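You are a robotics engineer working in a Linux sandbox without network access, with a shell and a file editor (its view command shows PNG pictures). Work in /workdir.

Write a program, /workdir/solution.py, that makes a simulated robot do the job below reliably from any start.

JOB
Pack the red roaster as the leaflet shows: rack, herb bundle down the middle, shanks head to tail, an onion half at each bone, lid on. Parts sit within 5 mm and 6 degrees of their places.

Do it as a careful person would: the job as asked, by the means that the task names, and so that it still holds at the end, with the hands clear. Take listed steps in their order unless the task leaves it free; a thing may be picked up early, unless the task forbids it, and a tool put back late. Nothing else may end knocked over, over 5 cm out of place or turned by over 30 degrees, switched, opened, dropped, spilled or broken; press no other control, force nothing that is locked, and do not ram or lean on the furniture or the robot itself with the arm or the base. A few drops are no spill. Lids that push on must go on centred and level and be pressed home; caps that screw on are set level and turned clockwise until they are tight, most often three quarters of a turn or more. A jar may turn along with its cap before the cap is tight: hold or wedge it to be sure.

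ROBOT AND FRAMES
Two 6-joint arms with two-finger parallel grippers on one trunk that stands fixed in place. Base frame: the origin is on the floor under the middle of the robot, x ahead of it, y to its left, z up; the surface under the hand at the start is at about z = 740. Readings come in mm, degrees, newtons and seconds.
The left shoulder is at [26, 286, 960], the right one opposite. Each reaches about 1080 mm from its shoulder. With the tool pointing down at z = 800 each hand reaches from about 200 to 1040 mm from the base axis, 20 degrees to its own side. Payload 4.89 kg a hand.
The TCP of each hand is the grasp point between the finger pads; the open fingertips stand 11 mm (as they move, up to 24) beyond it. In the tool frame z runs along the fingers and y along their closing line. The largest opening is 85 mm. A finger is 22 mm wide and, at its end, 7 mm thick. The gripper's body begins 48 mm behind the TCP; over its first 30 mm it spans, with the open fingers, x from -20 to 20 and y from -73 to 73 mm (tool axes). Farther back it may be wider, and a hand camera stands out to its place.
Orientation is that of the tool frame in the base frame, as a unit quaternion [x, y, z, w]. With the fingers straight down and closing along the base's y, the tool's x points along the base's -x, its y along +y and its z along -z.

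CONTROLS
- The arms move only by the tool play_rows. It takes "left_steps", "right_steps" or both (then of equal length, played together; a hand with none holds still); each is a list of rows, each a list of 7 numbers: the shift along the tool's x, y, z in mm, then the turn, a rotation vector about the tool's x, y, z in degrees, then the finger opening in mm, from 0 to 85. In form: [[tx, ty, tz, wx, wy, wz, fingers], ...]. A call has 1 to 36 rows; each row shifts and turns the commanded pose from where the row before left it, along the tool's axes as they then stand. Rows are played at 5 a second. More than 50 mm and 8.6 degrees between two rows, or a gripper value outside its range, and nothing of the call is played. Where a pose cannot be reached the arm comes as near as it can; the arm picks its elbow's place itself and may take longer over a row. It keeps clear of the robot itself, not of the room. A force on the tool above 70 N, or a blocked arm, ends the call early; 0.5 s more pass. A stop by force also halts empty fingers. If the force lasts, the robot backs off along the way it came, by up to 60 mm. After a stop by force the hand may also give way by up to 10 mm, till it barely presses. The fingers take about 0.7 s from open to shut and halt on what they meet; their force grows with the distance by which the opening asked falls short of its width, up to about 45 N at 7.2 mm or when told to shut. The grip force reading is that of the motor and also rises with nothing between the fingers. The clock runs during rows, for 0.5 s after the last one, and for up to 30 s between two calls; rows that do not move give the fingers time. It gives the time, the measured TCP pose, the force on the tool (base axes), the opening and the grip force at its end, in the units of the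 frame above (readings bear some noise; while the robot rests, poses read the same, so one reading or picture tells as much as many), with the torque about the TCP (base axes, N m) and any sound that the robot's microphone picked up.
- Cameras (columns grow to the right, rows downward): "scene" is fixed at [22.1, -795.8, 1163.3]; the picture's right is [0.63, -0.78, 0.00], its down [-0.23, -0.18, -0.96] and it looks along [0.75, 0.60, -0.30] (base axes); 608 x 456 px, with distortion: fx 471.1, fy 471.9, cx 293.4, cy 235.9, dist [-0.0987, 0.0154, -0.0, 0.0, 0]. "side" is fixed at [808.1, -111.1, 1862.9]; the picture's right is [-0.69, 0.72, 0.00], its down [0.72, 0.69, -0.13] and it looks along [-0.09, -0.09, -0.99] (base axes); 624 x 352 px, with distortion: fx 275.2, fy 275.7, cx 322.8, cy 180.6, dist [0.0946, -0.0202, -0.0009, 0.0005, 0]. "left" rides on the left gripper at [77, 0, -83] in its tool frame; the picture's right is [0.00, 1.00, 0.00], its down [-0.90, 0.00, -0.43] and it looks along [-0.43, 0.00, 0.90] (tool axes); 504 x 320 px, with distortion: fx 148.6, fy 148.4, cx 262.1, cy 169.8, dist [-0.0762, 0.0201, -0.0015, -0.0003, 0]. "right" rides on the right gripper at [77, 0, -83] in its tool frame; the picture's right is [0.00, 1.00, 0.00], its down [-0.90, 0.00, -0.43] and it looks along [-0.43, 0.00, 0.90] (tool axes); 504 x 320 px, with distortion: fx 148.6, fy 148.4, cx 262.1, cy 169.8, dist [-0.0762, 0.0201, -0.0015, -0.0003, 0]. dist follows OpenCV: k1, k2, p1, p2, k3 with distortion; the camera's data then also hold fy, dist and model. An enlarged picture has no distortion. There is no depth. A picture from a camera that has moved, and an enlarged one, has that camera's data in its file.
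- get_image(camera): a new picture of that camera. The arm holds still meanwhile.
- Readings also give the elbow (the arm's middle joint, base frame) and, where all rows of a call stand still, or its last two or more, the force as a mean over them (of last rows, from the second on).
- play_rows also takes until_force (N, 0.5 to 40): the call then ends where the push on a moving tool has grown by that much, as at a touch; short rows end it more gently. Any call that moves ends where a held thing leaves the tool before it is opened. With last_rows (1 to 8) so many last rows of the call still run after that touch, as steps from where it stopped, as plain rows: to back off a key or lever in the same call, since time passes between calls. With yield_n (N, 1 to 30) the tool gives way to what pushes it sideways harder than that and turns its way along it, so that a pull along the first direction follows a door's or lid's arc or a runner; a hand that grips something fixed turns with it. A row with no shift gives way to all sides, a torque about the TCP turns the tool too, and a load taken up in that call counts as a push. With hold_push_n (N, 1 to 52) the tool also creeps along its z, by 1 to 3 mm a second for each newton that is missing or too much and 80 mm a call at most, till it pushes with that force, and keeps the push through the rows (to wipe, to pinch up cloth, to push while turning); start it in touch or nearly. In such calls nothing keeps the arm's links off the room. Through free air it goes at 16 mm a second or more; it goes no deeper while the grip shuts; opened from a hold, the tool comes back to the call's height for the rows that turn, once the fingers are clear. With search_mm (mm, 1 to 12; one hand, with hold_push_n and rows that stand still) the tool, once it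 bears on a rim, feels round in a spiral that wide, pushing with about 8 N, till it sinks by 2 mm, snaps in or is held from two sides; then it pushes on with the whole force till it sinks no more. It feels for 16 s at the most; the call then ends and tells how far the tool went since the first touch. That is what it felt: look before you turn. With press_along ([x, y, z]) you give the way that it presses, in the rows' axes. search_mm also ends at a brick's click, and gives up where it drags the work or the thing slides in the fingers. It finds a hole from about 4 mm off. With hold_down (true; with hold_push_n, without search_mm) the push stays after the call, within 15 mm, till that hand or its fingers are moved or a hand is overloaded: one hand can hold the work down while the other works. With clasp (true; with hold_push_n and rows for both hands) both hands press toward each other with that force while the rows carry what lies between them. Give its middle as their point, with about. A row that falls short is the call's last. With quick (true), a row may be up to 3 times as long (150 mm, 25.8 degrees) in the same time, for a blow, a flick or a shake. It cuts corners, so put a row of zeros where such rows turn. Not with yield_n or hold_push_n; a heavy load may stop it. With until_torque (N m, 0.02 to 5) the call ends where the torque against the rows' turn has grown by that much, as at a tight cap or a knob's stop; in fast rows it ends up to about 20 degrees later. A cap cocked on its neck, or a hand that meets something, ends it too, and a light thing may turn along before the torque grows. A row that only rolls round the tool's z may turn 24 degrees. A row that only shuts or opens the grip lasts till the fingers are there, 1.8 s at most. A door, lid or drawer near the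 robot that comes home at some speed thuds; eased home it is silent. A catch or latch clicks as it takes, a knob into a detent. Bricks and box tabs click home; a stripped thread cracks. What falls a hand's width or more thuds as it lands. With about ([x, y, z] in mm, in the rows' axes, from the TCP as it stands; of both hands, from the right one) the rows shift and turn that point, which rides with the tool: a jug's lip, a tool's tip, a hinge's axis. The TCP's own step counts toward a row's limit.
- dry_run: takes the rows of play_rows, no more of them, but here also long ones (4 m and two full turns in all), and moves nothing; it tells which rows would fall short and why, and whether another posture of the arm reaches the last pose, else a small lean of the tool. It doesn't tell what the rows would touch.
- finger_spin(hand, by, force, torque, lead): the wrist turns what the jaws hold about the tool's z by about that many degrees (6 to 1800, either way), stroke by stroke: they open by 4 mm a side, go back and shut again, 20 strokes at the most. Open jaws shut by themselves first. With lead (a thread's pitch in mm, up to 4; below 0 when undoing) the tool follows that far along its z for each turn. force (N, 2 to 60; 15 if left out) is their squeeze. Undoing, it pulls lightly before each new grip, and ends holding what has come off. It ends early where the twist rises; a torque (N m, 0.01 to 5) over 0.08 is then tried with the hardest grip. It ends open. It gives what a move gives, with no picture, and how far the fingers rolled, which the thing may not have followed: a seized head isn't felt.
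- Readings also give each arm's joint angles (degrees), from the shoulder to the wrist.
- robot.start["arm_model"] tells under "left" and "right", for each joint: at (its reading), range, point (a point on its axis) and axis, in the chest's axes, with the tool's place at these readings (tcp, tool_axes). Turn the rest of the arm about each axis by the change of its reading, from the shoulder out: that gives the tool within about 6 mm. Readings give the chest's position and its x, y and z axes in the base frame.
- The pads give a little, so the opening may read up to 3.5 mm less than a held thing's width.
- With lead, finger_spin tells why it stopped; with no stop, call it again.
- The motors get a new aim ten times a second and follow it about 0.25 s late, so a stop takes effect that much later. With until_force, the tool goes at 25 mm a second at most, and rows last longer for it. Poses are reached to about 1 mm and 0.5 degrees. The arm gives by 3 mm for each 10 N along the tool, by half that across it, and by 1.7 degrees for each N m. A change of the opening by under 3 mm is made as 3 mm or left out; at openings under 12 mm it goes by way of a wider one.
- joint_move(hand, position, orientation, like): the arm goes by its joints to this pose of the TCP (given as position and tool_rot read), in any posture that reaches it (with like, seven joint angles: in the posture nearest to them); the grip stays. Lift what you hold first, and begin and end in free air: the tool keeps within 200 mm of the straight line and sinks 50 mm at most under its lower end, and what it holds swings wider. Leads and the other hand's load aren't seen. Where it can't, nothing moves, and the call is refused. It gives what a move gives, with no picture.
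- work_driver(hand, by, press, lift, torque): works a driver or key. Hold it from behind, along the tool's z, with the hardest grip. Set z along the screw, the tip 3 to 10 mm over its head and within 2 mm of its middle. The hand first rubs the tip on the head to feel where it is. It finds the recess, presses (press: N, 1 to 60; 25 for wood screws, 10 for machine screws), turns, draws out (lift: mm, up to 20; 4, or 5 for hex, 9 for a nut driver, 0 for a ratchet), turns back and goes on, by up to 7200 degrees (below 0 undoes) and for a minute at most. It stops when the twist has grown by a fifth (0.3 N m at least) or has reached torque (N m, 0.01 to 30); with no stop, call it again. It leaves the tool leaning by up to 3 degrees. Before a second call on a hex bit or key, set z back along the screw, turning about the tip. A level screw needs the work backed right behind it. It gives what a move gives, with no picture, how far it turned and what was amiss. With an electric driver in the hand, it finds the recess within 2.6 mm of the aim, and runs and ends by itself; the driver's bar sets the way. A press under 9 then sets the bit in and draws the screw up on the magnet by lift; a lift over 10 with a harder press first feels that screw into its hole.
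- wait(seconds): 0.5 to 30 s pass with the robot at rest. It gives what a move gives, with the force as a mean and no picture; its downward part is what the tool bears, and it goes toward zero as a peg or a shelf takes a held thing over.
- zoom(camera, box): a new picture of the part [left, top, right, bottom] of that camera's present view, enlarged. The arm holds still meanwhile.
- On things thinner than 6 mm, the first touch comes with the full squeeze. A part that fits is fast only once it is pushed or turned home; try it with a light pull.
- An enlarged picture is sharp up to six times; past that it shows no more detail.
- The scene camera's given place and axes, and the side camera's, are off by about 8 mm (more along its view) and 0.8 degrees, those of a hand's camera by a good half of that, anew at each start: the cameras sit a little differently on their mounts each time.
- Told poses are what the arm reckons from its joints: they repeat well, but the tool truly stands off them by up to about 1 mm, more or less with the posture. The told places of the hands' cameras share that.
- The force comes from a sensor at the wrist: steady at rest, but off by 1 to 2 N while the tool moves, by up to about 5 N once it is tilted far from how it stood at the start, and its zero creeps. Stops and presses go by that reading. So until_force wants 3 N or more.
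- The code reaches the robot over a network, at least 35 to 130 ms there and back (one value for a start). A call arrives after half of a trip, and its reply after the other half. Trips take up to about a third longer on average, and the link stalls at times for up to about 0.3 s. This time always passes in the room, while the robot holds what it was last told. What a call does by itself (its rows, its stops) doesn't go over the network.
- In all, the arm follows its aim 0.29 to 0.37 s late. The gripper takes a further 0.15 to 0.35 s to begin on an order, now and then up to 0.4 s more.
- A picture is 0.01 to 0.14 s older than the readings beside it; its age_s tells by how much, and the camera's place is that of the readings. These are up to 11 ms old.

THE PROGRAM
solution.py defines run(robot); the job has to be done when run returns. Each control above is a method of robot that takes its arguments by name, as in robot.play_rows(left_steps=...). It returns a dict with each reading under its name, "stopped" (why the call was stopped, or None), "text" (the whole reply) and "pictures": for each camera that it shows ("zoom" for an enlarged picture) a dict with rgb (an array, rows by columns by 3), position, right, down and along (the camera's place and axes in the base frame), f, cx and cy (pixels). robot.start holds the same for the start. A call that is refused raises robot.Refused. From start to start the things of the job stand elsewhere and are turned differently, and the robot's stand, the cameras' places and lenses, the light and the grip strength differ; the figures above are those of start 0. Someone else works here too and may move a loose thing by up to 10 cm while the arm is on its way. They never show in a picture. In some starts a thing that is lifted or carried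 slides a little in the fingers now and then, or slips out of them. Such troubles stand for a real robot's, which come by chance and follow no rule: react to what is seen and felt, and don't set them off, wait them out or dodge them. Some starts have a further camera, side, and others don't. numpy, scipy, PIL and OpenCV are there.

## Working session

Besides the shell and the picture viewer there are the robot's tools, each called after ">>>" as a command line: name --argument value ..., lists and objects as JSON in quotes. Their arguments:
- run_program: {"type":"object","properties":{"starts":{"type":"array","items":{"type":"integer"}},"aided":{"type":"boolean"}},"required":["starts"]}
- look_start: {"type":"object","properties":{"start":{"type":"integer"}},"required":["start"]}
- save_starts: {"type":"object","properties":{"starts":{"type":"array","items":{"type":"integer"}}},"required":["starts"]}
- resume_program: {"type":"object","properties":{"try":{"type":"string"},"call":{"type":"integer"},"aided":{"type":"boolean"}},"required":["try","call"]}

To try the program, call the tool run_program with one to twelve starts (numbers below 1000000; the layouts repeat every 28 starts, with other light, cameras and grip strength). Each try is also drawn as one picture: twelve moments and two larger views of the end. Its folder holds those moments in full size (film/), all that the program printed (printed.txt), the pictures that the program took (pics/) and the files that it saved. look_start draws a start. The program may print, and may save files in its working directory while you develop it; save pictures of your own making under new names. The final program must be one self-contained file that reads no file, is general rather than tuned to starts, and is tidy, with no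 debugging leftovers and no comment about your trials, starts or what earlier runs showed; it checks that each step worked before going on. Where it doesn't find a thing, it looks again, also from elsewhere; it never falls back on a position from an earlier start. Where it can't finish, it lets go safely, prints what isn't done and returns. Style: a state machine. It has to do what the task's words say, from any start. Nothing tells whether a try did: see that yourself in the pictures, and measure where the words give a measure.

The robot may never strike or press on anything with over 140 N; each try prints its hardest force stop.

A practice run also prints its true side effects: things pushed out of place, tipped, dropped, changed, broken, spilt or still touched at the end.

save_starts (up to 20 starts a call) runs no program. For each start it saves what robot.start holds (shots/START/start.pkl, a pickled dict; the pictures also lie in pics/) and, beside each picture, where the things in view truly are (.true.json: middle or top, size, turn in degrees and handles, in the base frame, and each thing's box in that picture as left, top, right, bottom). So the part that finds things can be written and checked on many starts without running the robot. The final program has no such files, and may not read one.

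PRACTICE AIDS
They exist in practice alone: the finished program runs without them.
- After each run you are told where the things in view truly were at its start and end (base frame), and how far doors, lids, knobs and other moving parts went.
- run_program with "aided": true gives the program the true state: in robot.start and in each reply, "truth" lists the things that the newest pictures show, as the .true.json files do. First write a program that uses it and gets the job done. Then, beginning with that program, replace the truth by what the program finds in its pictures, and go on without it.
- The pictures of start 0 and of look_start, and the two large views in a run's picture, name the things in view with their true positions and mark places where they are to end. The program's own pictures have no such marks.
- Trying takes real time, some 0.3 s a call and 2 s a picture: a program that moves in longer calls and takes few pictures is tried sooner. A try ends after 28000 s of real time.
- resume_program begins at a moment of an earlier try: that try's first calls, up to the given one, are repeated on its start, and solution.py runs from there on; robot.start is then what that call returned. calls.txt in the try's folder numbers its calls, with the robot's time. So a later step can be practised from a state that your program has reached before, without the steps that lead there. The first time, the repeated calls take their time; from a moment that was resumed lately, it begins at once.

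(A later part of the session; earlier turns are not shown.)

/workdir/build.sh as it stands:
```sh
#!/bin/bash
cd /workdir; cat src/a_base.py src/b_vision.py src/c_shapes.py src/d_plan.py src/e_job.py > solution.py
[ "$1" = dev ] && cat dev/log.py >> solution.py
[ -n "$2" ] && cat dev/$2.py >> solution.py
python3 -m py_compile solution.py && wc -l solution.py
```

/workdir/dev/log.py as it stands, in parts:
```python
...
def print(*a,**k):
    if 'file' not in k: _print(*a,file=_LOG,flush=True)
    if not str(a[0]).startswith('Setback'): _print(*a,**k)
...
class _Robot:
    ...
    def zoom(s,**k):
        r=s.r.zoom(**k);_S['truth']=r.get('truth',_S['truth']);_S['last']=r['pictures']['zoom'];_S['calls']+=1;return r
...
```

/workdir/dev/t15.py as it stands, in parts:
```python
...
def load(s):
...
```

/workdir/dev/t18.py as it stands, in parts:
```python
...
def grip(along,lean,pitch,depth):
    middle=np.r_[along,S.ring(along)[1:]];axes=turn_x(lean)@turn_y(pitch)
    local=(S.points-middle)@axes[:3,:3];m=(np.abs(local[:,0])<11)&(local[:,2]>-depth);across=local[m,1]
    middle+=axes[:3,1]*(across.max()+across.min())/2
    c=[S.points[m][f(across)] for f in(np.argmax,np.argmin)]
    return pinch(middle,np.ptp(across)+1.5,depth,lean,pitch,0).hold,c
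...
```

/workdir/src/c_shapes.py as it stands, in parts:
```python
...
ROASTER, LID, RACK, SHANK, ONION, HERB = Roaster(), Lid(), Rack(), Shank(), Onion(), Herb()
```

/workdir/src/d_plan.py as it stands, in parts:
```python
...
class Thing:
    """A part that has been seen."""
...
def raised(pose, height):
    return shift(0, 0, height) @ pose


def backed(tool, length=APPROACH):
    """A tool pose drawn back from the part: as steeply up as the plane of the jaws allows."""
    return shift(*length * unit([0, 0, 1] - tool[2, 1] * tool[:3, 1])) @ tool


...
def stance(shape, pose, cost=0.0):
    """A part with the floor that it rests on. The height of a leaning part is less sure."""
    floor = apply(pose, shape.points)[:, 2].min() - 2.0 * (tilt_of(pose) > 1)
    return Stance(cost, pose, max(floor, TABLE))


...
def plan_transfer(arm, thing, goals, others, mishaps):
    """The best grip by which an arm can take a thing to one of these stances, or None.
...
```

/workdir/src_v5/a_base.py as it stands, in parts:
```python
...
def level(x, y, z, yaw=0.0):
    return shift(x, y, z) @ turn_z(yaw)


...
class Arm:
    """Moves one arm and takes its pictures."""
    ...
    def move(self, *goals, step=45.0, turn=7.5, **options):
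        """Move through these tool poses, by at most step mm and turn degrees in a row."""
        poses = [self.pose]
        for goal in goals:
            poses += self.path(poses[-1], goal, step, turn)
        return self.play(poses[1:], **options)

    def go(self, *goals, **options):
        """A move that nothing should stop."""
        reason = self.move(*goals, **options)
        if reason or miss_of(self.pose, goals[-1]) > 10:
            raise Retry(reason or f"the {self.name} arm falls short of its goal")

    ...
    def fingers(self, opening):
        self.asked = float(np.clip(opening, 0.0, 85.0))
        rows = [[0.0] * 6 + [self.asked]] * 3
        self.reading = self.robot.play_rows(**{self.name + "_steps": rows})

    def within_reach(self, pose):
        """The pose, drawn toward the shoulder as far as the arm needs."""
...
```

```bash
cd /workdir && python3 - <<'E'
import json,glob,collections,numpy as np
for f in sorted(glob.glob('runs/019*/grip.txt')):
    R=[json.loads(l) for l in open(f)]
    bad=[r for r in R if r[5]>19 or r[7]]
    print(f,len(R),'bad',bad[:4])
    S=collections.defaultdict(list)
    for r in R:
        if r[0]!='o' and r[5]>1: S[r[0]].append((r[2],r[4],r[5]))
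    for k,v in S.items(): v=np.array(v);print('   ',k,len(v),'ask %.1f-%.1f w %.1f-%.1f f %.1f-%.1f'%(v[:,0].min(),v[:,0].max(),v[:,1].min(),v[:,1].max(),v[:,2].min(),v[:,2].max()))
for f in sorted(glob.glob('runs/020*/grip.txt')):
    R=[json.loads(l) for l in open(f)];S=collections.defaultdict(list)
    for r in R:
        if r[0]!='o': S[r[2]].append((r[4],r[5]))
    print(f,[(k,len(v),np.min(v,0).tolist(),np.max(v,0).tolist()) for k,v in sorted(S.items())])
E
```

```text
runs/019_start1/grip.txt 129 bad [['again', 1, 17.5, 18.5, 19.1, 0.1, 1.2, 'stopped in row 1 (left hand): the held thing left the tool; '], ['S3', 3, 14.4, 31.7, 22.0, 1.0, 2.1, 'stopped in row 3 (left hand): the held thing left the tool; '], ['f', 0, 12.5, 16.7, 21.1, 0.0, 1.9, 'stopped in row 3 (left hand): the held thing left the tool; ']]
    f 5 ask 14.5-18.5 w 15.6-19.6 f 1.2-4.1
    S1 7 ask 13.1-17.5 w 15.2-18.5 f 4.3-11.1
    S3 6 ask 14.4-14.8 w 15.2-15.6 f 1.4-4.0
    again 16 ask 13.1-15.0 w 15.2-15.6 f 1.1-6.7
    S2 3 ask 14.6-15.0 w 15.6-15.6 f 1.1-2.2
runs/019_start10/grip.txt 524 bad [['f', 0, 18.5, 23.1, 27.6, 0.1, 2.2, 'stopped in row 3 (left hand): the held thing left the tool; '], ['f', 0, 15.5, 19.5, 24.0, 0.1, 2.1, 'stopped in row 3 (left hand): the held thing left the tool; '], ['f', 0, 14.5, 18.9, 22.5, 1.4, 2.1, 'stopped in row 3 (left hand): the held thing left the tool; '], ['S3', 5, 14.5, 32.1, 14.7, 18.9, 2.2, 'stopped in row 5 (left hand): the held thing left the tool; ']]
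    f 29 ask 13.5-19.5 w 15.3-22.5 f 1.3-4.5
    S2 14 ask 14.1-19.5 w 15.3-20.4 f 1.1-2.2
    S1 21 ask 12.6-18.3 w 14.7-20.1 f 3.6-7.5
    again 41 ask 12.6-19.5 w 14.7-20.4 f 1.1-7.2
    S3 19 ask 14.5-16.3 w 14.7-16.8 f 1.1-18.9
runs/019_start11/grip.txt 544 bad [['again', 1, 19.1, 17.6, 28.8, 1.6, 0.5, 'stopped in row 1 (left hand): the held thing left the tool; '], ['f', 0, 18.5, 22.9, 22.5, 1.6, 2.1, 'stopped in row 3 (left hand): the held thing left the tool; '], ['S2', 3, 18.5, 22.1, 26.9, 1.2, 1.8, 'stopped in row 3 (left hand): the held thing left the tool; '], ['S3', 5, 18.1, 35.7, 19.1, 0.9, 2.2, 'stopped in row 5 (left hand): the held thing left the tool; ']]
    f 30 ask 16.5-19.5 w 18.1-22.5 f 1.1-4.3
    S1 32 ask 16.0-18.3 w 18.1-19.9 f 1.9-5.0
    again 66 ask 16.0-19.6 w 17.6-28.8 f 1.1-21.2
    S2 23 ask 17.5-19.3 w 17.2-26.9 f 1.1-24.5
    S3 20 ask 17.3-19.6 w 17.2-25.2 f 1.2-23.4
runs/019_start3/grip.txt 294 bad [['S1', 0, 18.0, 21.1, 22.1, 0.0, 2.3, 'stopped in row 3 (left hand): the held thing left the tool; '], ['S3', 3, 16.0, 33.3, 18.2, 0.1, 2.6, 'stopped in row 3 (left hand): the held thing left the tool; '], ['S2', 4, 14.3, 17.5, 22.4, 0.0, 2.0, 'stopped in row 4 (left hand): the held thing left the tool; '], ['S2', 5, 13.3, 16.5, 12.9, 5.7, 1.9, 'stopped in row 5 (left hand): the held thing left the tool; ']]
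    f 9 ask 12.5-18.5 w 13.2-20.1 f 2.0-4.9
    S1 21 ask 11.1-13.1 w 11.9-14.9 f 4.4-12.6
    again 28 ask 11.1-14.3 w 11.9-15.2 f 1.2-12.7
    S3 7 ask 12.4-14.4 w 13.2-15.2 f 1.1-3.4
    S2 6 ask 12.9-14.3 w 12.9-15.2 f 1.4-5.7
runs/019_start30/grip.txt 523 bad [['S2', 4, 19.4, 22.8, 23.2, 0.0, 1.9, 'stopped in row 4 (left hand): the held thing left the tool; '], ['f', 0, 16.5, 20.8, 23.2, 1.8, 2.0, 'stopped in row 3 (left hand): the held thing left the tool; '], ['S3', 3, 16.0, 33.2, 16.8, 2.1, 2.4, 'stopped in row 3 (left hand): the held thing left the tool; '], ['f', 0, 15.5, 19.6, 16.0, 3.1, 2.0, 'stopped in row 3 (left hand): the held thing left the tool; ']]
    f 25 ask 12.5-19.5 w 14.0-23.2 f 1.4-25.8
    S2 10 ask 13.4-19.0 w 14.4-20.0 f 1.2-2.8
    again 35 ask 11.9-19.2 w 14.0-20.0 f 1.1-8.0
    S1 18 ask 11.9-17.9 w 14.0-19.6 f 3.6-8.2
    S3 17 ask 13.2-19.2 w 14.4-20.0 f 1.2-3.8
runs/019_start64/grip.txt 61 bad [['f', 0, 18.5, 22.8, 20.8, 0.0, 1.9, 'stopped in row 3 (left hand): the held thing left the tool; '], ['f', 0, 14.5, 18.8, 23.2, 0.9, 2.1, 'stopped in row 3 (left hand): the held thing left the tool; '], ['f', 0, 12.5, 16.8, 21.1, 0.0, 1.8, 'stopped in row 3 (left hand): the held thing left the tool; ']]
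    f 4 ask 12.5-19.5 w 13.7-20.4 f 1.5-3.5
    S2 3 ask 13.1-19.8 w 13.9-20.4 f 1.1-2.0
    again 2 ask 13.1-19.8 w 13.9-20.4 f 1.1-3.1
    S3 1 ask 13.1-13.1 w 13.9-13.9 f 3.2-3.2
runs/019_start7/grip.txt 558 bad [['S3', 3, 18.3, 35.6, 27.6, 1.0, 2.2, 'stopped in row 3 (left hand): the held thing left the tool; '], ['S3', 1, 17.1, 34.5, 23.2, 1.5, 2.0, 'stopped in row 1 (left hand): the held thing left the tool; '], ['f', 0, 16.5, 20.7, 25.5, 1.1, 2.0, 'stopped in row 3 (left hand): the held thing left the tool; '], ['f', 0, 16.5, 20.7, 24.8, 1.3, 2.0, 'stopped in row 3 (left hand): the held thing left the tool; ']]
    f 40 ask 15.5-18.5 w 16.3-25.5 f 1.1-24.6
    S2 12 ask 16.6-18.5 w 17.7-20.0 f 1.2-2.6
    again 44 ask 15.1-18.5 w 17.2-19.6 f 1.1-4.9
    S1 26 ask 15.1-17.5 w 17.2-19.1 f 3.2-5.3
    S3 15 ask 16.4-17.1 w 17.2-24.4 f 1.1-3.6
runs/019_start9/grip.txt 563 bad [['f', 0, 18.5, 22.9, 19.2, 0.3, 2.1, 'stopped in row 3 (left hand): the held thing left the tool; '], ['S3', 4, 18.7, 35.9, 18.7, 0.1, 1.8, 'stopped in row 4 (left hand): the held thing left the tool; '], ['S3', 0, 16.9, 34.1, 20.0, 0.0, 2.0, 'stopped in row 3 (left hand): the held thing left the tool; '], ['f', 0, 15.5, 19.5, 16.4, 2.5, 2.0, 'stopped in row 3 (left hand): the held thing left the tool; ']]
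    f 17 ask 13.5-19.5 w 14.3-20.0 f 1.4-6.5
    S2 29 ask 13.7-19.4 w 14.8-20.3 f 1.1-8.3
    S1 39 ask 12.2-17.9 w 14.3-20.0 f 3.3-15.1
    S3 33 ask 13.5-19.5 w 14.8-20.0 f 1.2-8.3
    again 87 ask 12.2-19.5 w 14.3-20.3 f 1.1-15.0
runs/020_start1/grip.txt [(14.5, 54, [17.2, 9.5], [18.0, 15.2]), (15.0, 41, [17.6, 7.9], [18.0, 12.1]), (15.5, 44, [17.6, 5.7], [18.5, 12.0])]
runs/020_start10/grip.txt [(14.5, 54, [18.0, 10.3], [18.3, 13.4]), (15.0, 37, [18.0, 9.0], [18.3, 11.9]), (15.5, 40, [18.0, 7.2], [18.3, 10.6])]
runs/020_start3/grip.txt [(14.5, 46, [18.2, 11.9], [18.5, 16.4]), (15.0, 49, [18.2, 10.8], [18.5, 14.5]), (15.5, 42, [18.5, 7.7], [18.5, 12.7])]
runs/020_start30/grip.txt [(14.5, 46, [18.4, 13.6], [18.4, 15.7]), (15.0, 33, [18.4, 11.9], [18.8, 14.5]), (15.5, 48, [18.4, 8.9], [18.8, 13.6])]
runs/020_start64/grip.txt [(14.5, 46, [17.6, 12.1], [18.0, 17.3]), (15.0, 49, [17.6, 9.0], [18.4, 16.0]), (15.5, 39, [17.6, 6.6], [18.4, 15.3])]
runs/020_start9/grip.txt [(14.5, 45, [18.5, 14.1], [18.7, 17.9]), (15.0, 45, [18.5, 11.8], [18.7, 15.5]), (15.5, 47, [18.7, 10.5], [18.7, 14.2])]
```

```bash
cd /workdir && cat dev/drop.py; grep -nE "herb|ask|SOUND|SAB|sab|Setback" runs/035_start218/log.txt | cut -c1-170 | sed -n 8,50p
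```

```text
# ---- saboteur: lets go of what is carried to the roaster
_DROP=dict(left=None,count={},rng=None)
_P={'rack':0.5,'herb bundle':0.5,'shank':0.75,'onion half':0.6,'lid':0.5}
_MAX={'rack':1,'herb bundle':1,'shank':2,'onion half':2,'lid':1}
_play=_Robot.play_rows
def _play2(s,**k):
    j=_S['job'];a='left' if 'left_steps' in k else 'right';rows=k[a+'_steps']
    if _S['state'] in('carry','set_down') and j.in_hand is not None and _DROP['left'] is not None and np.any(np.array(rows)[:,:6]):
        pose=j.arm.pose
        for i,r in enumerate(rows):
            pose=pose@twist(r[:6]);p=pose@j.in_hand
            if gap(p,j.plan.goal)<_DROP['left'][0] and pose[2,3]<_DROP['left'][1]:
                _DROP['left']=None;w=min(85,j.arm.opening+14)
                log('    SLIP forced at',(p-j.plan.goal)[:3,3])
                _play(s,**{a+'_steps':rows[:i+1]});_play(s,**{a+'_steps':[[0]*6+[w]]*4});r=dict(_play(s,**{a+'_steps':[[0]*6+[rows[0][6]]]*3}))
                r['stopped']='the held thing left the tool';return r
    return _play(s,**k)
_Robot.play_rows=_play2
_carry=Job.carry
def _carry2(s):
    if _DROP['rng'] is None: _DROP['rng']=np.random.default_rng(int(abs(s.right.mount[0,3])*1000))
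    g=_DROP['rng'];n=s.thing.shape.name;_DROP['left']=None
    skip=n=='shank' and len(s.filled)==2 and g.random()<0.6
    if s.in_roaster(s.plan.goal) and not s.in_roaster(s.plan.start) and not skip and g.random()<_P[n] and _DROP['count'].get(n,0)<_MAX[n]:
        _DROP['count'][n]=_DROP['count'].get(n,0)+1
        _DROP['left']=(g.uniform(20,110),2000) if g.random()<0.5 else (10,g.uniform(850,915) if n!='lid' else 2000)
    return _carry(s)
Job.carry=_carry2
34:Setback: the held thing left the tool
37:    #52 r 10 rows ask 0.0 -> [755.3, -76.4, 815.9] F [-0.6, 0.1, 1.0] w 26.1 f 43.9 stopped in row 10 (right hand): the force on the tool changed by as much as was ask
38:    #54 r 36 rows ask 0.0 -> [755.7, -76.0, 815.8] F [-1.1, -0.7, 0.7] w 26.1 f 43.7 stopped in row 15 (right hand): the force on the tool changed by as much as was as
40:    #55 r 3 rows ask 43.1 -> [755.7, -76.2, 814.7] F [-0.3, 0.1, 0.5] w 43.2 f 0.0 
47:   stock herb bundle (883.8,158.2,759.9 y144.1 p-1.8 r-0.1)
58:    #67 r 12 rows ask 42.0 -> [755.9, -76.8, 864.7] F [-0.1, 0.7, 1.2] w 43.2 f 0.0 
60:    #69 r 24 rows ask 42.0 -> [755.8, -76.7, 805.0] F [0.0, -0.2, 1.1] w 43.2 f 0.0 
61:    #70 r 3 rows ask 0.0 -> [755.8, -76.6, 804.9] F [-1.3, 0.4, 2.0] w 26.1 f 43.6 
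65:    #75 r 22 rows ask 0.0 -> [930.4, -261.4, 815.7] F [-0.2, -0.2, -1.7] w 26.1 f 43.3 
66:    #76 r 23 rows ask 0.0 -> [930.0, -260.2, 808.8] F [0.0, 0.2, 1.6] w 26.1 f 43.5 stopped in row 17 (right hand): the force on the tool changed by as much as was ask
68:    #77 r 3 rows ask 43.1 -> [929.9, -260.2, 808.9] F [0.3, -0.2, 0.7] w 43.2 f 0.1 
75:MEASURE t=170 call 83 pic 28 herb bundle right
76:   refit herb bundle True level (883.9,159.2,761.0 y143.7 p-0.0 r-0.0)  ERR(0.9,1.2,0.0 y-0.3 t0) share 0.93 free (883.9,159.2,761.1 y143.7 p-0.3 r-0.1) flat 0.93
77:MAKE_PLAN t=181 call 88 pic 30 herb bundle left
79:GRASP t=181 call 88 pic 30 herb bundle left
80:    #90 l 18 rows ask 35.5 -> [884.6, 159.0, 841.6] F [0.5, 0.0, -0.2] w 36.0 f 0.1 
81:   fit1 herb bundle pic 30 share 0.96 delta [ 0.2 -0.3 -0.   0.   0.   0.2]  ERR(0.9,0.8,-0.0 y-0.1 t0) guess  ERR(0.9,1.2,0.0 y-0.3 t0)
82:    #92 l 25 rows ask 35.5 -> [884.9, 159.2, 779.1] F [0.5, -0.6, 0.0] w 36.0 f 0.1 
83:    #93 l 3 rows ask 14.5 -> [885.0, 159.3, 779.3] F [0.7, -0.4, 0.2] w 18.2 f 14.9 
84:CARRY t=197 call 93 pic 31 herb bundle left
85:   fit1 herb bundle pic 31 share 0.92 delta [ 4.2  1.5 -5.4 -0.  -5.1  0.9]  ERR(4.7,1.6,-5.8 y0.8 t2) guess  ERR(0.5,0.1,-0.4 y-0.1 t2)
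86:SET_DOWN t=202 call 96 pic 32 herb bundle left
87:    #98 l 10 rows ask 14.5 -> [779.9, -76.2, 778.5] F [0.1, -0.5, -0.1] w 18.2 f 15.3 
88:    #99 l 23 rows ask 14.5 -> [779.3, -75.5, 770.4] F [-0.1, -0.3, 1.5] w 18.2 f 15.5 stopped in row 16 (left hand): the force on the tool changed by as much as was as
90:    #100 l 3 rows ask 35.2 -> [779.3, -75.5, 770.4] F [0.2, -0.2, -0.1] w 35.6 f 0.0 
92:CHOOSE t=217 call 102 pic 32 herb bundle left
93:MEASURE t=217 call 102 pic 32 herb bundle left
94:   refit herb bundle True level (776.0,-75.6,749.0 y-1.9 p0.0 r0.0)  ERR(-0.0,0.4,-0.0 y0.1 t0) share 0.94 free (776.1,-75.6,748.5 y-1.9 p0.6 r-0.0) flat 0.94
95:MAKE_PLAN t=228 call 107 pic 34 herb bundle right
97:GRASP t=228 call 107 pic 34 herb bundle right
98:    #109 r 21 rows ask 35.5 -> [775.6, -77.2, 827.1] F [-0.3, 0.7, 1.0] w 35.3 f 0.1 
99:   fit1 herb bundle pic 34 share 0.94 delta [ 0.4  0.2 -0.4  0.   0.   0.2]  ERR(0.4,0.5,-0.4 y0.2 t0) guess  ERR(-0.0,0.4,-0.0 y0.1 t0)
100:    #111 r 24 rows ask 35.5 -> [776.5, -74.8, 769.9] F [-0.6, 0.0, 1.1] w 35.3 f 0.0 
101:    #112 r 3 rows ask 14.5 -> [776.5, -74.9, 769.9] F [-0.4, 0.0, 1.1] w 18.2 f 16.3 
102:CARRY t=246 call 112 pic 35 herb bundle right
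104:    #115 r 4 rows ask 32.2 -> [830.4, -208.4, 910.1] F [-0.3, 0.8, 0.6] w 32.0 f 0.0 
105:    SOUND ['heard: thud']
106:    #116 r 3 rows ask 14.5 -> [830.4, -208.3, 910.1] F [-0.3, 0.7, 0.5] w 14.9 f 0.0 
107:Setback: the held thing left the tool
108:RECOVER t=253 call 116 pic 35 herb bundle right
109:TAKE_STOCK t=253 call 116 pic 35 herb bundle right
110:   scan [ 830. -208.] 240 right 8s ['herb bundle ERR(-0.4,0.4,-2.3 y1.9 t62)']
118:   stock herb bundle (830.6,-204.6,759.7 y-0.1 p4.0 r-0.0)
```

```bash
cd /workdir && sed -n 118,175p runs/035_start218/log.txt | grep -vE "stock|CHOOSE|roaster \(|fit1 roaster" | cut -c1-190; python3 - <<'E'
import pickle
D=pickle.load(open('runs/035_start218/data.pkl','rb'))
last=None;n=0
for i,d in enumerate(D):
    for t in d['truth']:
        if 'herb' in t['name']:
            k={a:b for a,b in t.items() if a not in('box','name')}
            if k!=last and n<12: print(i,d['label'],t['name'],k);n+=1
            last=k
E
```

```text
INSPECT t=257 call 120 pic 37 herb bundle right
   refit herb bundle True level (830.0,-205.1,762.2 y-1.4 p-0.0 r-0.0)  ERR(-1.0,-0.1,0.2 y0.6 t62) share 1.00 free (829.9,-204.9,759.9 y-1.4 p-0.3 r-0.0) flat 0.97
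   in: rack (-0.8,0.4,13.2 y179.7 p0.0 r0.0) TRUE (-1.0,0.0,13.2 y179.0 p-0.0 r0.0) t0
   in: herb bundle (-19.2,57.6,22.2 y-3.1 p-0.0 r-0.0) TRUE (-19.0,57.7,22.0 y176.0 p-0.0 r0.0) t62
MEASURE t=262 call 124 pic 39 herb bundle right
MAKE_PLAN t=262 call 124 pic 39 herb bundle right
   plan hold (-0.0,-8.7,22.7 y-0.0 p-0.0 r21.0) w19.5 goal (780.7,-74.1,748.8 y0.0 p-0.0 r0.0) margins 2 4 room 1.0/10.5
GRASP t=262 call 124 pic 39 herb bundle right
    #126 r 18 rows ask 23.5 -> [829.3, -233.7, 840.7] F [-1.5, -0.4, 1.2] w 24.1 f 0.1 
   fit1 herb bundle pic 39 share 0.97 delta [ 0.  -0.1  0.1 -0.   0.1  0.3]  ERR(-1.0,-0.2,0.3 y0.9 t62) guess  ERR(-1.0,-0.1,0.2 y0.6 t62)
    #128 r 24 rows ask 23.5 -> [829.7, -214.5, 784.4] F [-1.0, -0.3, 1.3] w 24.1 f 0.1 
    #129 r 3 rows ask 14.5 -> [829.7, -214.6, 784.8] F [-1.2, -0.4, 1.3] w 16.5 f 8.0 
CARRY t=279 call 129 pic 40 herb bundle right
    #130 r 7 rows ask 14.5 -> [829.9, -214.7, 909.3] F [-1.3, -0.5, 1.2] w 13.5 f 0.1 stopped in row 7 (right hand): the held thing left the tool; the commanded pose is now the
    SLIP after 2.1s moved [  0.2  -0.1 124.5] carry
Setback: stopped in row 7 (right hand): the held thing left the tool; the commanded pose is now the measured one
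RECOVER t=281 call 130 pic 40 herb bundle right
TAKE_STOCK t=281 call 130 pic 40 herb bundle right
   scan [ 830. -206.] 240 right 8s []
   scan [ 830. -206.] 130 right 6s ['herb bundle ERR(-0.3,-2.4,8.7 y-0.6 t120)']
INSPECT t=289 call 138 pic 44 herb bundle right
   refit herb bundle True level (831.2,-194.6,762.2 y4.3 p0.0 r0.0)  ERR(-0.8,-0.6,1.2 y0.3 t120) share 0.82 free (831.1,-194.5,761.6 y4.3 p0.4 r0.0) flat 0.81
   in: rack (-0.8,0.4,13.2 y179.7 p0.0 r0.0) TRUE (-1.0,0.0,13.2 y179.0 p-0.0 r0.0) t0
   in: herb bundle (-17.8,68.3,22.2 y2.6 p-0.0 r-0.0) TRUE (-17.6,68.7,21.0 y2.0 p-0.0 r0.0) t120
MEASURE t=292 call 142 pic 46 herb bundle right
MAKE_PLAN t=292 call 142 pic 46 herb bundle right
NUDGE t=292 call 142 pic 46 herb bundle right
   draw (831.2,-206.7,792.0 y-0.0 p-0.0 r30.0) [ -0. -36.   0.]
    #144 r 30 rows ask 0.0 -> [830.7, -211.8, 800.4] F [-0.8, -0.3, 1.2] w 0.0 f 35.7 
    #145 r 17 rows ask 0.0 -> [831.4, -208.6, 791.7] F [-1.4, -1.3, 2.0] w 0.0 f 35.4 stopped in row 17 (right hand): the force on the tool changed by as much as was asked; the
    #146 r 24 rows ask 0.0 -> [831.4, -243.6, 790.5] F [-1.4, 0.3, 1.2] w 0.0 f 35.8 
Setback: no grip on the herb bundle
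RECOVER t=322 call 148 pic 46 herb bundle right
TAKE_STOCK t=322 call 148 pic 46 herb bundle right
INSPECT t=322 call 148 pic 46 herb bundle right
   refit herb bundle True level (830.9,-193.7,762.2 y3.8 p0.0 r-0.0)  ERR(-1.1,0.3,1.2 y-0.2 t120) share 0.73 free (831.1,-193.5,760.7 y3.9 p0.9 r-0.0) flat 0.72
0 find_rack herb bundle {'centre': [883.0, 158.0, 761.0], 'size': [21.0, 90.0, 18.0], 'yaw': 54.0, 'tilt': 0, 'foot_top_z': [752.0, 770.0]}
31 carry herb bundle {'centre': [780.0, -75.0, 892.0], 'size': [21.0, 90.0, 18.0], 'yaw': 90.0, 'tilt': 2, 'foot_top_z': [882.0, 901.0]}
32 measure herb bundle {'centre': [776.0, -76.0, 749.0], 'size': [21.0, 90.0, 18.0], 'yaw': 88.0, 'tilt': 0, 'foot_top_z': [740.0, 758.0]}
35 take_stock herb bundle {'centre': [831.0, -205.0, 762.0], 'size': [21.0, 90.0, 18.0], 'yaw': 88.0, 'tilt': 62, 'foot_top_z': [748.0, 775.0]}
40 take_stock herb bundle {'centre': [832.0, -194.0, 761.0], 'size': [21.0, 90.0, 18.0], 'yaw': -86.0, 'tilt': 120, 'foot_top_z': [748.0, 775.0]}
```

```bash
cd /workdir && cp -r src src_v6 && cat > dev/x13.py <<'E'

def run(robot):
    L,R=Arm(robot,'left'),Arm(robot,'right')
    def herb(r): return ([t for t in r['truth'] if t['name']=='herb bundle']+[None])[0]
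    t=herb(robot.start)
    if t is None: return print('unseen')
    mode=int(t['centre'][1])%2
    def grip(t,ask):
        p=level(*t['centre'],t['yaw']+90);th=Thing(HERB,p)
        plan=plan_transfer(L,th,[stance(HERB,p)],[],0)
        if not plan: return None
        tool=plan.start@plan.grip.entry.tool
        L.asked=34;L.go(L.within_reach(raised(tool,120)),backed(tool))
        if L.move(tool,step=4,until_force=6): return None
        L.fingers(ask);return tool
    out=[]
    if mode==0:
        tool=grip(t,15.5)
        if tool is None: return print('no grip')
        out.append((L.asked,L.opening,L.squeeze))
        for ask in np.arange(15,12.1,-0.4):
            L.fingers(ask);L.fingers(ask);out.append((round(float(ask),1),L.opening,L.squeeze))
        print('SQUEEZE',out);L.fingers(34);L.go(backed(tool))
    else:
        for k in range(10):
            tool=grip(t,15.5)
            if tool is None: out.append('no grip');break
            f=L.squeeze
            s=L.move(raised(tool,70),L.within_reach(raised(tool,150)),step=20)
            if not s: L.fingers(34)
            robot.wait(seconds=1)
            r=robot.zoom(camera='left',box=[0,0,504,320]);t=herb(r)
            if t is None: out.append('lost');break
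            out.append((f,'slip' if s else 'drop',t['centre'][2],t['tilt']))
        print('DROPS',out)
E
./build.sh x x13
```

```text
2000 solution.py
```

>>> run_program --starts '[1,3,7,9,10,11,30,64,29,31,35,37]' --aided true

```text
start 1: the program ran to its end; ended at 33 s after 21 calls; force stops 0; side effects: none; picture: runs/040_start1/film.png
truly, at the start (base frame, mm): red roaster middle [720.0, -330.0, 784.0], turned -94.0 degrees; roasting rack middle [751.0, -132.0, 771.0], turned -92.0 degrees; seared lamb shank middle [614.0, 116.0, 778.0], turned -180.0 degrees; red onion half middle [773.0, 90.0, 766.0], turned -87.0 degrees; seared lamb shank middle [625.0, 26.0, 778.0], turned 175.0 degrees; red onion half middle [750.0, 18.0, 766.0], turned -170.0 degrees; herb bundle middle [894.0, 18.0, 761.0], turned -41.0 degrees; red roaster lid middle [735.0, -537.0, 770.0], turned -90.0 degrees; white prep board middle [745.0, 49.0, 746.0], turned -87.0 degrees
truly, at the end (base frame, mm): red roaster middle [720.0, -330.0, 784.0], turned -94.0 degrees; roasting rack middle [751.0, -132.0, 771.0], turned -92.0 degrees; seared lamb shank middle [614.0, 116.0, 778.0], turned -180.0 degrees; red onion half middle [773.0, 90.0, 766.0], turned -87.0 degrees; seared lamb shank middle [625.0, 26.0, 778.0], turned 175.0 degrees; red onion half middle [750.0, 18.0, 766.0], turned -170.0 degrees; herb bundle middle [894.0, 18.0, 761.0], turned -41.0 degrees; red roaster lid middle [735.0, -537.0, 770.0], turned -90.0 degrees; white prep board middle [745.0, 49.0, 746.0], turned -87.0 degrees; leaflet middle [1026.0, -352.0, 873.0], turned -99.0 degrees
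SQUEEZE [(15.5, 18.7, 12.1), (15.0, 18.0, 13.5), (14.6, 18.0, 13.1), (14.2, 17.6, 14.7), (13.8, 17.6, 14.8), (13.4, 17.2, 14.6), (13.0, 16.5, 16.9), (12.6, 16.5, 17.2), (12.2, 16.5, 17.4)]

start 3: the program ran to its end; ended at 34 s after 21 calls; force stops 0; side effects: none; picture: runs/040_start3/film.png
truly, at the start (base frame, mm): red roaster middle [841.0, -236.0, 784.0], turned -88.0 degrees; roasting rack middle [855.0, -44.0, 771.0], turned -90.0 degrees; seared lamb shank middle [752.0, 197.0, 778.0], turned 165.0 degrees; red onion half middle [865.0, 192.0, 766.0], turned -90.0 degrees; seared lamb shank middle [743.0, 114.0, 778.0], turned 0.0 degrees; red onion half middle [859.0, 97.0, 766.0], turned 151.0 degrees; herb bundle middle [971.0, 204.0, 761.0], turned -59.0 degrees; red roaster lid middle [802.0, -441.0, 770.0], turned -89.0 degrees
truly, at the end (base frame, mm): red roaster middle [841.0, -236.0, 784.0], turned -88.0 degrees; roasting rack middle [855.0, -44.0, 771.0], turned -90.0 degrees; seared lamb shank middle [752.0, 197.0, 778.0], turned 165.0 degrees; red onion half middle [865.0, 192.0, 766.0], turned -90.0 degrees; seared lamb shank middle [743.0, 114.0, 778.0], turned 0.0 degrees; red onion half middle [859.0, 97.0, 766.0], turned 151.0 degrees; herb bundle middle [971.0, 205.0, 761.0], turned -59.0 degrees; red roaster lid middle [802.0, -441.0, 770.0], turned -89.0 degrees; white prep board middle [835.0, 153.0, 746.0], turned -90.0 degrees; leaflet middle [1165.0, -197.0, 873.0], turned -96.0 degrees
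SQUEEZE [(15.5, 19.1, 14.2), (15.0, 18.2, 17.1), (14.6, 18.2, 16.3), (14.2, 18.2, 16.6), (13.8, 17.5, 17.2), (13.4, 17.5, 18.2), (13.0, 17.5, 17.9), (12.6, 16.8, 17.1), (12.2, 16.8, 16.9)]

start 7: the program ran to its end; ended at 161 s after 68 calls; force stops 0; side effects: none; picture: runs/040_start7/film.png
truly, at the start (base frame, mm): red roaster middle [857.0, -174.0, 784.0], turned -84.0 degrees; roasting rack middle [885.0, 25.0, 771.0], turned -90.0 degrees; seared lamb shank middle [813.0, 244.0, 778.0], turned -2.0 degrees; red onion half middle [925.0, 252.0, 766.0], turned 101.0 degrees; seared lamb shank middle [811.0, 166.0, 778.0], turned -2.0 degrees; red onion half middle [913.0, 154.0, 766.0], turned -15.0 degrees; herb bundle middle [1010.0, 241.0, 761.0], turned 153.0 degrees; red roaster lid middle [885.0, -387.0, 770.0], turned -90.0 degrees; white prep board middle [904.0, 202.0, 746.0], turned -92.0 degrees
truly, at the end (base frame, mm): red roaster middle [857.0, -174.0, 784.0], turned -84.0 degrees; roasting rack middle [885.0, 25.0, 771.0], turned -90.0 degrees; seared lamb shank middle [813.0, 244.0, 778.0], turned -2.0 degrees; red onion half middle [925.0, 252.0, 766.0], turned 101.0 degrees; seared lamb shank middle [811.0, 166.0, 778.0], turned -2.0 degrees; red onion half middle [913.0, 154.0, 766.0], turned -15.0 degrees; herb bundle middle [1031.0, 174.0, 761.0], turned 146.0 degrees; red roaster lid middle [885.0, -387.0, 770.0], turned -90.0 degrees; white prep board middle [904.0, 202.0, 746.0], turned -92.0 degrees; leaflet middle [1137.0, -230.0, 873.0], turned -91.0 degrees
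DROPS [(5.9, 'drop', 761.0, 120), (7.5, 'drop', 761.0, 0), (6.1, 'drop', 761.0, 60), (6.2, 'drop', 761.0, 180), (6.4, 'drop', 761.0, 0), (6.6, 'slip', 761.0, 60), (5.8, 'drop', 761.0, 120), (5.1, 'drop', 761.0, 0), (6.3, 'drop', 761.0, 120), (5.2, 'slip', 761.0, 60)]

start 9: the program ran to its end; ended at 32 s after 21 calls; force stops 0; side effects: none; picture: runs/040_start9/film.png
truly, at the start (base frame, mm): red roaster middle [754.0, -318.0, 784.0], turned -90.0 degrees; roasting rack middle [783.0, -128.0, 771.0], turned -91.0 degrees; seared lamb shank middle [696.0, 95.0, 778.0], turned 0.0 degrees; red onion half middle [800.0, 92.0, 766.0], turned 2.0 degrees; seared lamb shank middle [696.0, 17.0, 778.0], turned 0.0 degrees; red onion half middle [818.0, 17.0, 766.0], turned -90.0 degrees; herb bundle middle [942.0, 58.0, 761.0], turned -55.0 degrees; red roaster lid middle [824.0, -527.0, 770.0], turned -87.0 degrees; white prep board middle [788.0, 56.0, 746.0], turned -90.0 degrees
truly, at the end (base frame, mm): red roaster middle [754.0, -318.0, 784.0], turned -90.0 degrees; roasting rack middle [783.0, -128.0, 771.0], turned -91.0 degrees; seared lamb shank middle [696.0, 95.0, 778.0], turned 0.0 degrees; red onion half middle [800.0, 92.0, 766.0], turned 2.0 degrees; seared lamb shank middle [696.0, 17.0, 778.0], turned 0.0 degrees; red onion half middle [818.0, 17.0, 766.0], turned -90.0 degrees; herb bundle middle [942.0, 57.0, 761.0], turned -57.0 degrees; red roaster lid middle [824.0, -527.0, 770.0], turned -87.0 degrees; white prep board middle [788.0, 56.0, 746.0], turned -90.0 degrees; leaflet middle [1109.0, -285.0, 873.0], turned -87.0 degrees
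SQUEEZE [(15.5, 19.2, 14.4), (15.0, 19.2, 13.6), (14.6, 19.2, 13.4), (14.2, 18.5, 17.5), (13.8, 18.5, 16.2), (13.4, 18.5, 16.9), (13.0, 17.7, 20.0), (12.6, 17.7, 20.2), (12.2, 17.7, 19.9)]

start 10: the program ran to its end; ended at 118 s after 58 calls; force stops 0; side effects: braise board is still touched; picture: runs/040_start10/film.png
truly, at the start (base frame, mm): red roaster middle [779.0, -176.0, 784.0], turned -90.0 degrees; roasting rack middle [805.0, 15.0, 771.0], turned -93.0 degrees; seared lamb shank middle [717.0, 237.0, 778.0], turned 166.0 degrees; red onion half middle [845.0, 254.0, 766.0], turned -70.0 degrees; seared lamb shank middle [762.0, 152.0, 778.0], turned -1.0 degrees; red onion half middle [908.0, 157.0, 766.0], turned 146.0 degrees; herb bundle middle [924.0, 267.0, 761.0], turned 38.0 degrees; red roaster lid middle [800.0, -388.0, 770.0], turned -85.0 degrees
truly, at the end (base frame, mm): red roaster middle [779.0, -176.0, 784.0], turned -90.0 degrees; roasting rack middle [805.0, 15.0, 771.0], turned -93.0 degrees; seared lamb shank middle [717.0, 237.0, 778.0], turned 166.0 degrees; red onion half middle [845.0, 254.0, 766.0], turned -70.0 degrees; seared lamb shank middle [762.0, 152.0, 778.0], turned -1.0 degrees; red onion half middle [908.0, 157.0, 766.0], turned 146.0 degrees; herb bundle middle [909.0, 285.0, 749.0], turned -95.0 degrees; red roaster lid middle [800.0, -388.0, 770.0], turned -85.0 degrees; white prep board middle [840.0, 196.0, 746.0], turned -89.0 degrees
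DROPS [(11.7, 'drop', 761.0, 119), (10.3, 'drop', 761.0, 1), (11.0, 'drop', 756.0, 168), (9.8, 'drop', 750.0, 60), (10.5, 'drop', 750.0, 119), (8.8, 'drop', 750.0, 179), (10.6, 'drop', 750.0, 119), (9.1, 'drop', 749.0, 115), 'no grip']

start 11: the program ran to its end; ended at 37 s after 21 calls; force stops 0; side effects: none; picture: runs/040_start11/film.png
truly, at the start (base frame, mm): red roaster middle [838.0, -180.0, 784.0], turned -91.0 degrees; roasting rack middle [816.0, 18.0, 771.0], turned -87.0 degrees; seared lamb shank middle [691.0, 276.0, 778.0], turned 122.0 degrees; red onion half middle [901.0, 242.0, 766.0], turned 102.0 degrees; seared lamb shank middle [729.0, 155.0, 778.0], turned 1.0 degrees; red onion half middle [851.0, 158.0, 766.0], turned -89.0 degrees; herb bundle middle [982.0, 132.0, 761.0], turned 96.0 degrees; red roaster lid middle [824.0, -392.0, 770.0], turned -89.0 degrees; white prep board middle [820.0, 197.0, 746.0], turned -89.0 degrees
truly, at the end (base frame, mm): red roaster middle [838.0, -180.0, 784.0], turned -91.0 degrees; roasting rack middle [816.0, 18.0, 771.0], turned -87.0 degrees; seared lamb shank middle [691.0, 276.0, 778.0], turned 122.0 degrees; red onion half middle [901.0, 242.0, 766.0], turned 102.0 degrees; seared lamb shank middle [729.0, 155.0, 778.0], turned 1.0 degrees; red onion half middle [851.0, 158.0, 766.0], turned -89.0 degrees; herb bundle middle [982.0, 132.0, 761.0], turned 96.0 degrees; red roaster lid middle [824.0, -392.0, 770.0], turned -89.0 degrees; white prep board middle [820.0, 197.0, 746.0], turned -89.0 degrees; leaflet middle [1121.0, -132.0, 873.0], turned -94.0 degrees
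SQUEEZE [(15.5, 19.5, 8.8), (15.0, 19.1, 11.3), (14.6, 19.1, 12.0), (14.2, 19.1, 11.5), (13.8, 19.1, 14.2), (13.4, 19.1, 14.3), (13.0, 19.1, 14.3), (12.6, 19.1, 14.6), (12.2, 19.1, 14.2)]

start 30: the program ran to its end; ended at 35 s after 21 calls; force stops 0; side effects: none; picture: runs/040_start30/film.png
truly, at the start (base frame, mm): red roaster middle [718.0, -278.0, 784.0], turned -90.0 degrees; roasting rack middle [669.0, -90.0, 771.0], turned -89.0 degrees; seared lamb shank middle [685.0, 231.0, 762.0], turned 155.0 degrees; red onion half middle [775.0, 140.0, 766.0], turned -88.0 degrees; seared lamb shank middle [656.0, 57.0, 778.0], turned 2.0 degrees; red onion half middle [759.0, 44.0, 766.0], turned -91.0 degrees; herb bundle middle [914.0, 136.0, 761.0], turned -112.0 degrees; red roaster lid middle [754.0, -501.0, 770.0], turned -91.0 degrees; white prep board middle [746.0, 100.0, 746.0], turned -88.0 degrees
truly, at the end (base frame, mm): red roaster middle [718.0, -278.0, 784.0], turned -90.0 degrees; roasting rack middle [669.0, -90.0, 771.0], turned -89.0 degrees; seared lamb shank middle [685.0, 231.0, 762.0], turned 155.0 degrees; red onion half middle [775.0, 140.0, 766.0], turned -88.0 degrees; seared lamb shank middle [656.0, 57.0, 778.0], turned 2.0 degrees; red onion half middle [759.0, 44.0, 766.0], turned -91.0 degrees; herb bundle middle [914.0, 135.0, 761.0], turned -112.0 degrees; red roaster lid middle [754.0, -501.0, 770.0], turned -91.0 degrees; white prep board middle [746.0, 100.0, 746.0], turned -88.0 degrees
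SQUEEZE [(15.5, 19.2, 12.5), (15.0, 18.8, 14.8), (14.6, 18.8, 15.1), (14.2, 18.4, 13.8), (13.8, 18.0, 15.5), (13.4, 18.0, 16.0), (13.0, 17.6, 18.3), (12.6, 17.6, 17.8), (12.2, 17.6, 18.2)]

start 64: the program ran to its end; ended at 36 s after 21 calls; force stops 0; side effects: none; picture: runs/040_start64/film.png
truly, at the start (base frame, mm): red roaster middle [753.0, -274.0, 784.0], turned -92.0 degrees; roasting rack middle [805.0, -65.0, 771.0], turned -92.0 degrees; seared lamb shank middle [653.0, 221.0, 762.0], turned -7.0 degrees; red onion half middle [802.0, 170.0, 766.0], turned -165.0 degrees; seared lamb shank middle [693.0, 64.0, 778.0], turned 0.0 degrees; red onion half middle [815.0, 64.0, 766.0], turned -90.0 degrees; herb bundle middle [941.0, 150.0, 761.0], turned -135.0 degrees; red roaster lid middle [761.0, -482.0, 770.0], turned -90.0 degrees; white prep board middle [785.0, 103.0, 746.0], turned -90.0 degrees
truly, at the end (base frame, mm): red roaster middle [753.0, -274.0, 784.0], turned -92.0 degrees; roasting rack middle [805.0, -65.0, 771.0], turned -92.0 degrees; seared lamb shank middle [653.0, 221.0, 762.0], turned -7.0 degrees; red onion half middle [802.0, 170.0, 766.0], turned -165.0 degrees; seared lamb shank middle [693.0, 64.0, 778.0], turned 0.0 degrees; red onion half middle [815.0, 64.0, 766.0], turned -90.0 degrees; herb bundle middle [942.0, 151.0, 761.0], turned -135.0 degrees; red roaster lid middle [761.0, -482.0, 770.0], turned -90.0 degrees; white prep board middle [785.0, 103.0, 746.0], turned -90.0 degrees; leaflet middle [1095.0, -180.0, 873.0], turned -87.0 degrees
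SQUEEZE [(15.5, 18.8, 15.1), (15.0, 18.4, 16.0), (14.6, 18.4, 16.0), (14.2, 17.6, 14.2), (13.8, 17.2, 17.3), (13.4, 17.2, 17.0), (13.0, 16.8, 19.6), (12.6, 16.8, 19.4), (12.2, 16.8, 19.0)]

start 29: the program ran to its end; ended at 127 s after 51 calls; force stops 0; side effects: none; picture: runs/040_start29/film.png
truly, at the start (base frame, mm): red roaster middle [720.0, -330.0, 784.0], turned -94.0 degrees; roasting rack middle [751.0, -132.0, 771.0], turned -92.0 degrees; seared lamb shank middle [614.0, 116.0, 778.0], turned -180.0 degrees; red onion half middle [773.0, 90.0, 766.0], turned -87.0 degrees; seared lamb shank middle [625.0, 26.0, 778.0], turned 175.0 degrees; red onion half middle [750.0, 17.0, 766.0], turned -170.0 degrees; herb bundle middle [894.0, 17.0, 761.0], turned -41.0 degrees; red roaster lid middle [735.0, -537.0, 770.0], turned -90.0 degrees; white prep board middle [745.0, 49.0, 746.0], turned -87.0 degrees
truly, at the end (base frame, mm): red roaster middle [720.0, -330.0, 784.0], turned -94.0 degrees; roasting rack middle [751.0, -132.0, 771.0], turned -92.0 degrees; seared lamb shank middle [614.0, 116.0, 778.0], turned -180.0 degrees; red onion half middle [773.0, 90.0, 766.0], turned -87.0 degrees; seared lamb shank middle [625.0, 26.0, 778.0], turned 175.0 degrees; red onion half middle [750.0, 17.0, 766.0], turned -170.0 degrees; herb bundle middle [904.0, -35.0, 749.0], turned -58.0 degrees; red roaster lid middle [735.0, -537.0, 770.0], turned -90.0 degrees; white prep board middle [745.0, 49.0, 746.0], turned -87.0 degrees; leaflet middle [1026.0, -352.0, 873.0], turned -99.0 degrees
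DROPS [(10.4, 'drop', 761.0, 120), (12.2, 'drop', 761.0, 0), (10.6, 'drop', 761.0, 120), (13.2, 'drop', 761.0, 0), (10.5, 'drop', 761.0, 120), (11.7, 'drop', 761.0, 0), (10.6, 'drop', 749.0, 60), 'no grip']

start 31: the program ran to its end; ended at 36 s after 21 calls; force stops 0; side effects: none; picture: runs/040_start31/film.png
truly, at the start (base frame, mm): red roaster middle [841.0, -236.0, 784.0], turned -88.0 degrees; roasting rack middle [855.0, -44.0, 771.0], turned -90.0 degrees; seared lamb shank middle [752.0, 197.0, 778.0], turned 165.0 degrees; red onion half middle [865.0, 192.0, 766.0], turned -90.0 degrees; seared lamb shank middle [743.0, 114.0, 778.0], turned 0.0 degrees; red onion half middle [859.0, 97.0, 766.0], turned 151.0 degrees; herb bundle middle [971.0, 204.0, 761.0], turned -59.0 degrees; red roaster lid middle [802.0, -441.0, 770.0], turned -89.0 degrees; white prep board middle [835.0, 153.0, 746.0], turned -90.0 degrees
truly, at the end (base frame, mm): red roaster middle [841.0, -236.0, 784.0], turned -88.0 degrees; roasting rack middle [855.0, -44.0, 771.0], turned -90.0 degrees; seared lamb shank middle [752.0, 197.0, 778.0], turned 165.0 degrees; red onion half middle [865.0, 192.0, 766.0], turned -90.0 degrees; seared lamb shank middle [743.0, 114.0, 778.0], turned 0.0 degrees; red onion half middle [859.0, 97.0, 766.0], turned 151.0 degrees; herb bundle middle [971.0, 204.0, 761.0], turned -59.0 degrees; red roaster lid middle [802.0, -441.0, 770.0], turned -89.0 degrees; white prep board middle [835.0, 153.0, 746.0], turned -90.0 degrees; leaflet middle [1165.0, -197.0, 873.0], turned -96.0 degrees
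SQUEEZE [(15.5, 19.2, 12.7), (15.0, 19.2, 13.5), (14.6, 19.2, 13.8), (14.2, 18.9, 15.3), (13.8, 18.9, 15.4), (13.4, 18.9, 15.1), (13.0, 17.8, 15.7), (12.6, 17.8, 15.6), (12.2, 17.8, 16.1)]

start 35: the program ran to its end; ended at 169 s after 68 calls; force stops 0; side effects: none; picture: runs/040_start35/film.png
truly, at the start (base frame, mm): red roaster middle [857.0, -174.0, 784.0], turned -84.0 degrees; roasting rack middle [885.0, 25.0, 771.0], turned -90.0 degrees; seared lamb shank middle [813.0, 244.0, 778.0], turned -2.0 degrees; red onion half middle [925.0, 252.0, 766.0], turned 101.0 degrees; seared lamb shank middle [811.0, 166.0, 778.0], turned -2.0 degrees; red onion half middle [913.0, 154.0, 766.0], turned -15.0 degrees; herb bundle middle [1010.0, 241.0, 761.0], turned 153.0 degrees; red roaster lid middle [885.0, -387.0, 770.0], turned -90.0 degrees; white prep board middle [904.0, 202.0, 746.0], turned -92.0 degrees
truly, at the end (base frame, mm): red roaster middle [857.0, -174.0, 784.0], turned -84.0 degrees; roasting rack middle [885.0, 25.0, 771.0], turned -90.0 degrees; seared lamb shank middle [813.0, 244.0, 778.0], turned -2.0 degrees; red onion half middle [925.0, 252.0, 766.0], turned 101.0 degrees; seared lamb shank middle [811.0, 166.0, 778.0], turned -2.0 degrees; red onion half middle [913.0, 154.0, 766.0], turned -15.0 degrees; herb bundle middle [1027.0, 160.0, 761.0], turned -38.0 degrees; red roaster lid middle [885.0, -387.0, 770.0], turned -90.0 degrees; white prep board middle [904.0, 202.0, 746.0], turned -92.0 degrees; leaflet middle [1137.0, -230.0, 873.0], turned -91.0 degrees
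DROPS [(5.7, 'drop', 761.0, 180), (5.4, 'drop', 761.0, 0), (3.4, 'drop', 761.0, 0), (5.2, 'drop', 761.0, 120), (6.4, 'drop', 761.0, 0), (5.6, 'drop', 761.0, 180), (5.4, 'drop', 761.0, 60), (6.1, 'slip', 761.0, 60), (4.1, 'slip', 761.0, 120), (3.6, 'drop', 761.0, 120)]

start 37: the program ran to its end; ended at 36 s after 21 calls; force stops 0; side effects: none; picture: runs/040_start37/film.png
truly, at the start (base frame, mm): red roaster middle [754.0, -318.0, 784.0], turned -90.0 degrees; roasting rack middle [783.0, -128.0, 771.0], turned -91.0 degrees; seared lamb shank middle [696.0, 95.0, 778.0], turned 0.0 degrees; red onion half middle [800.0, 92.0, 766.0], turned 2.0 degrees; seared lamb shank middle [696.0, 17.0, 778.0], turned 0.0 degrees; red onion half middle [818.0, 17.0, 766.0], turned -90.0 degrees; herb bundle middle [942.0, 58.0, 761.0], turned -55.0 degrees; red roaster lid middle [824.0, -527.0, 770.0], turned -87.0 degrees; white prep board middle [788.0, 56.0, 746.0], turned -90.0 degrees
truly, at the end (base frame, mm): red roaster middle [754.0, -318.0, 784.0], turned -90.0 degrees; roasting rack middle [783.0, -128.0, 771.0], turned -91.0 degrees; seared lamb shank middle [696.0, 95.0, 778.0], turned 0.0 degrees; red onion half middle [800.0, 92.0, 766.0], turned 2.0 degrees; seared lamb shank middle [696.0, 17.0, 778.0], turned 0.0 degrees; red onion half middle [818.0, 17.0, 766.0], turned -90.0 degrees; herb bundle middle [942.0, 58.0, 761.0], turned -57.0 degrees; red roaster lid middle [824.0, -527.0, 770.0], turned -87.0 degrees; white prep board middle [788.0, 56.0, 746.0], turned -90.0 degrees; leaflet middle [1109.0, -285.0, 873.0], turned -87.0 degrees
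SQUEEZE [(15.5, 18.8, 15.6), (15.0, 18.8, 14.7), (14.6, 18.8, 15.5), (14.2, 18.2, 19.3), (13.8, 18.2, 19.0), (13.4, 18.2, 19.2), (13.0, 17.5, 20.2), (12.6, 17.5, 20.2), (12.2, 17.5, 20.1)]
```

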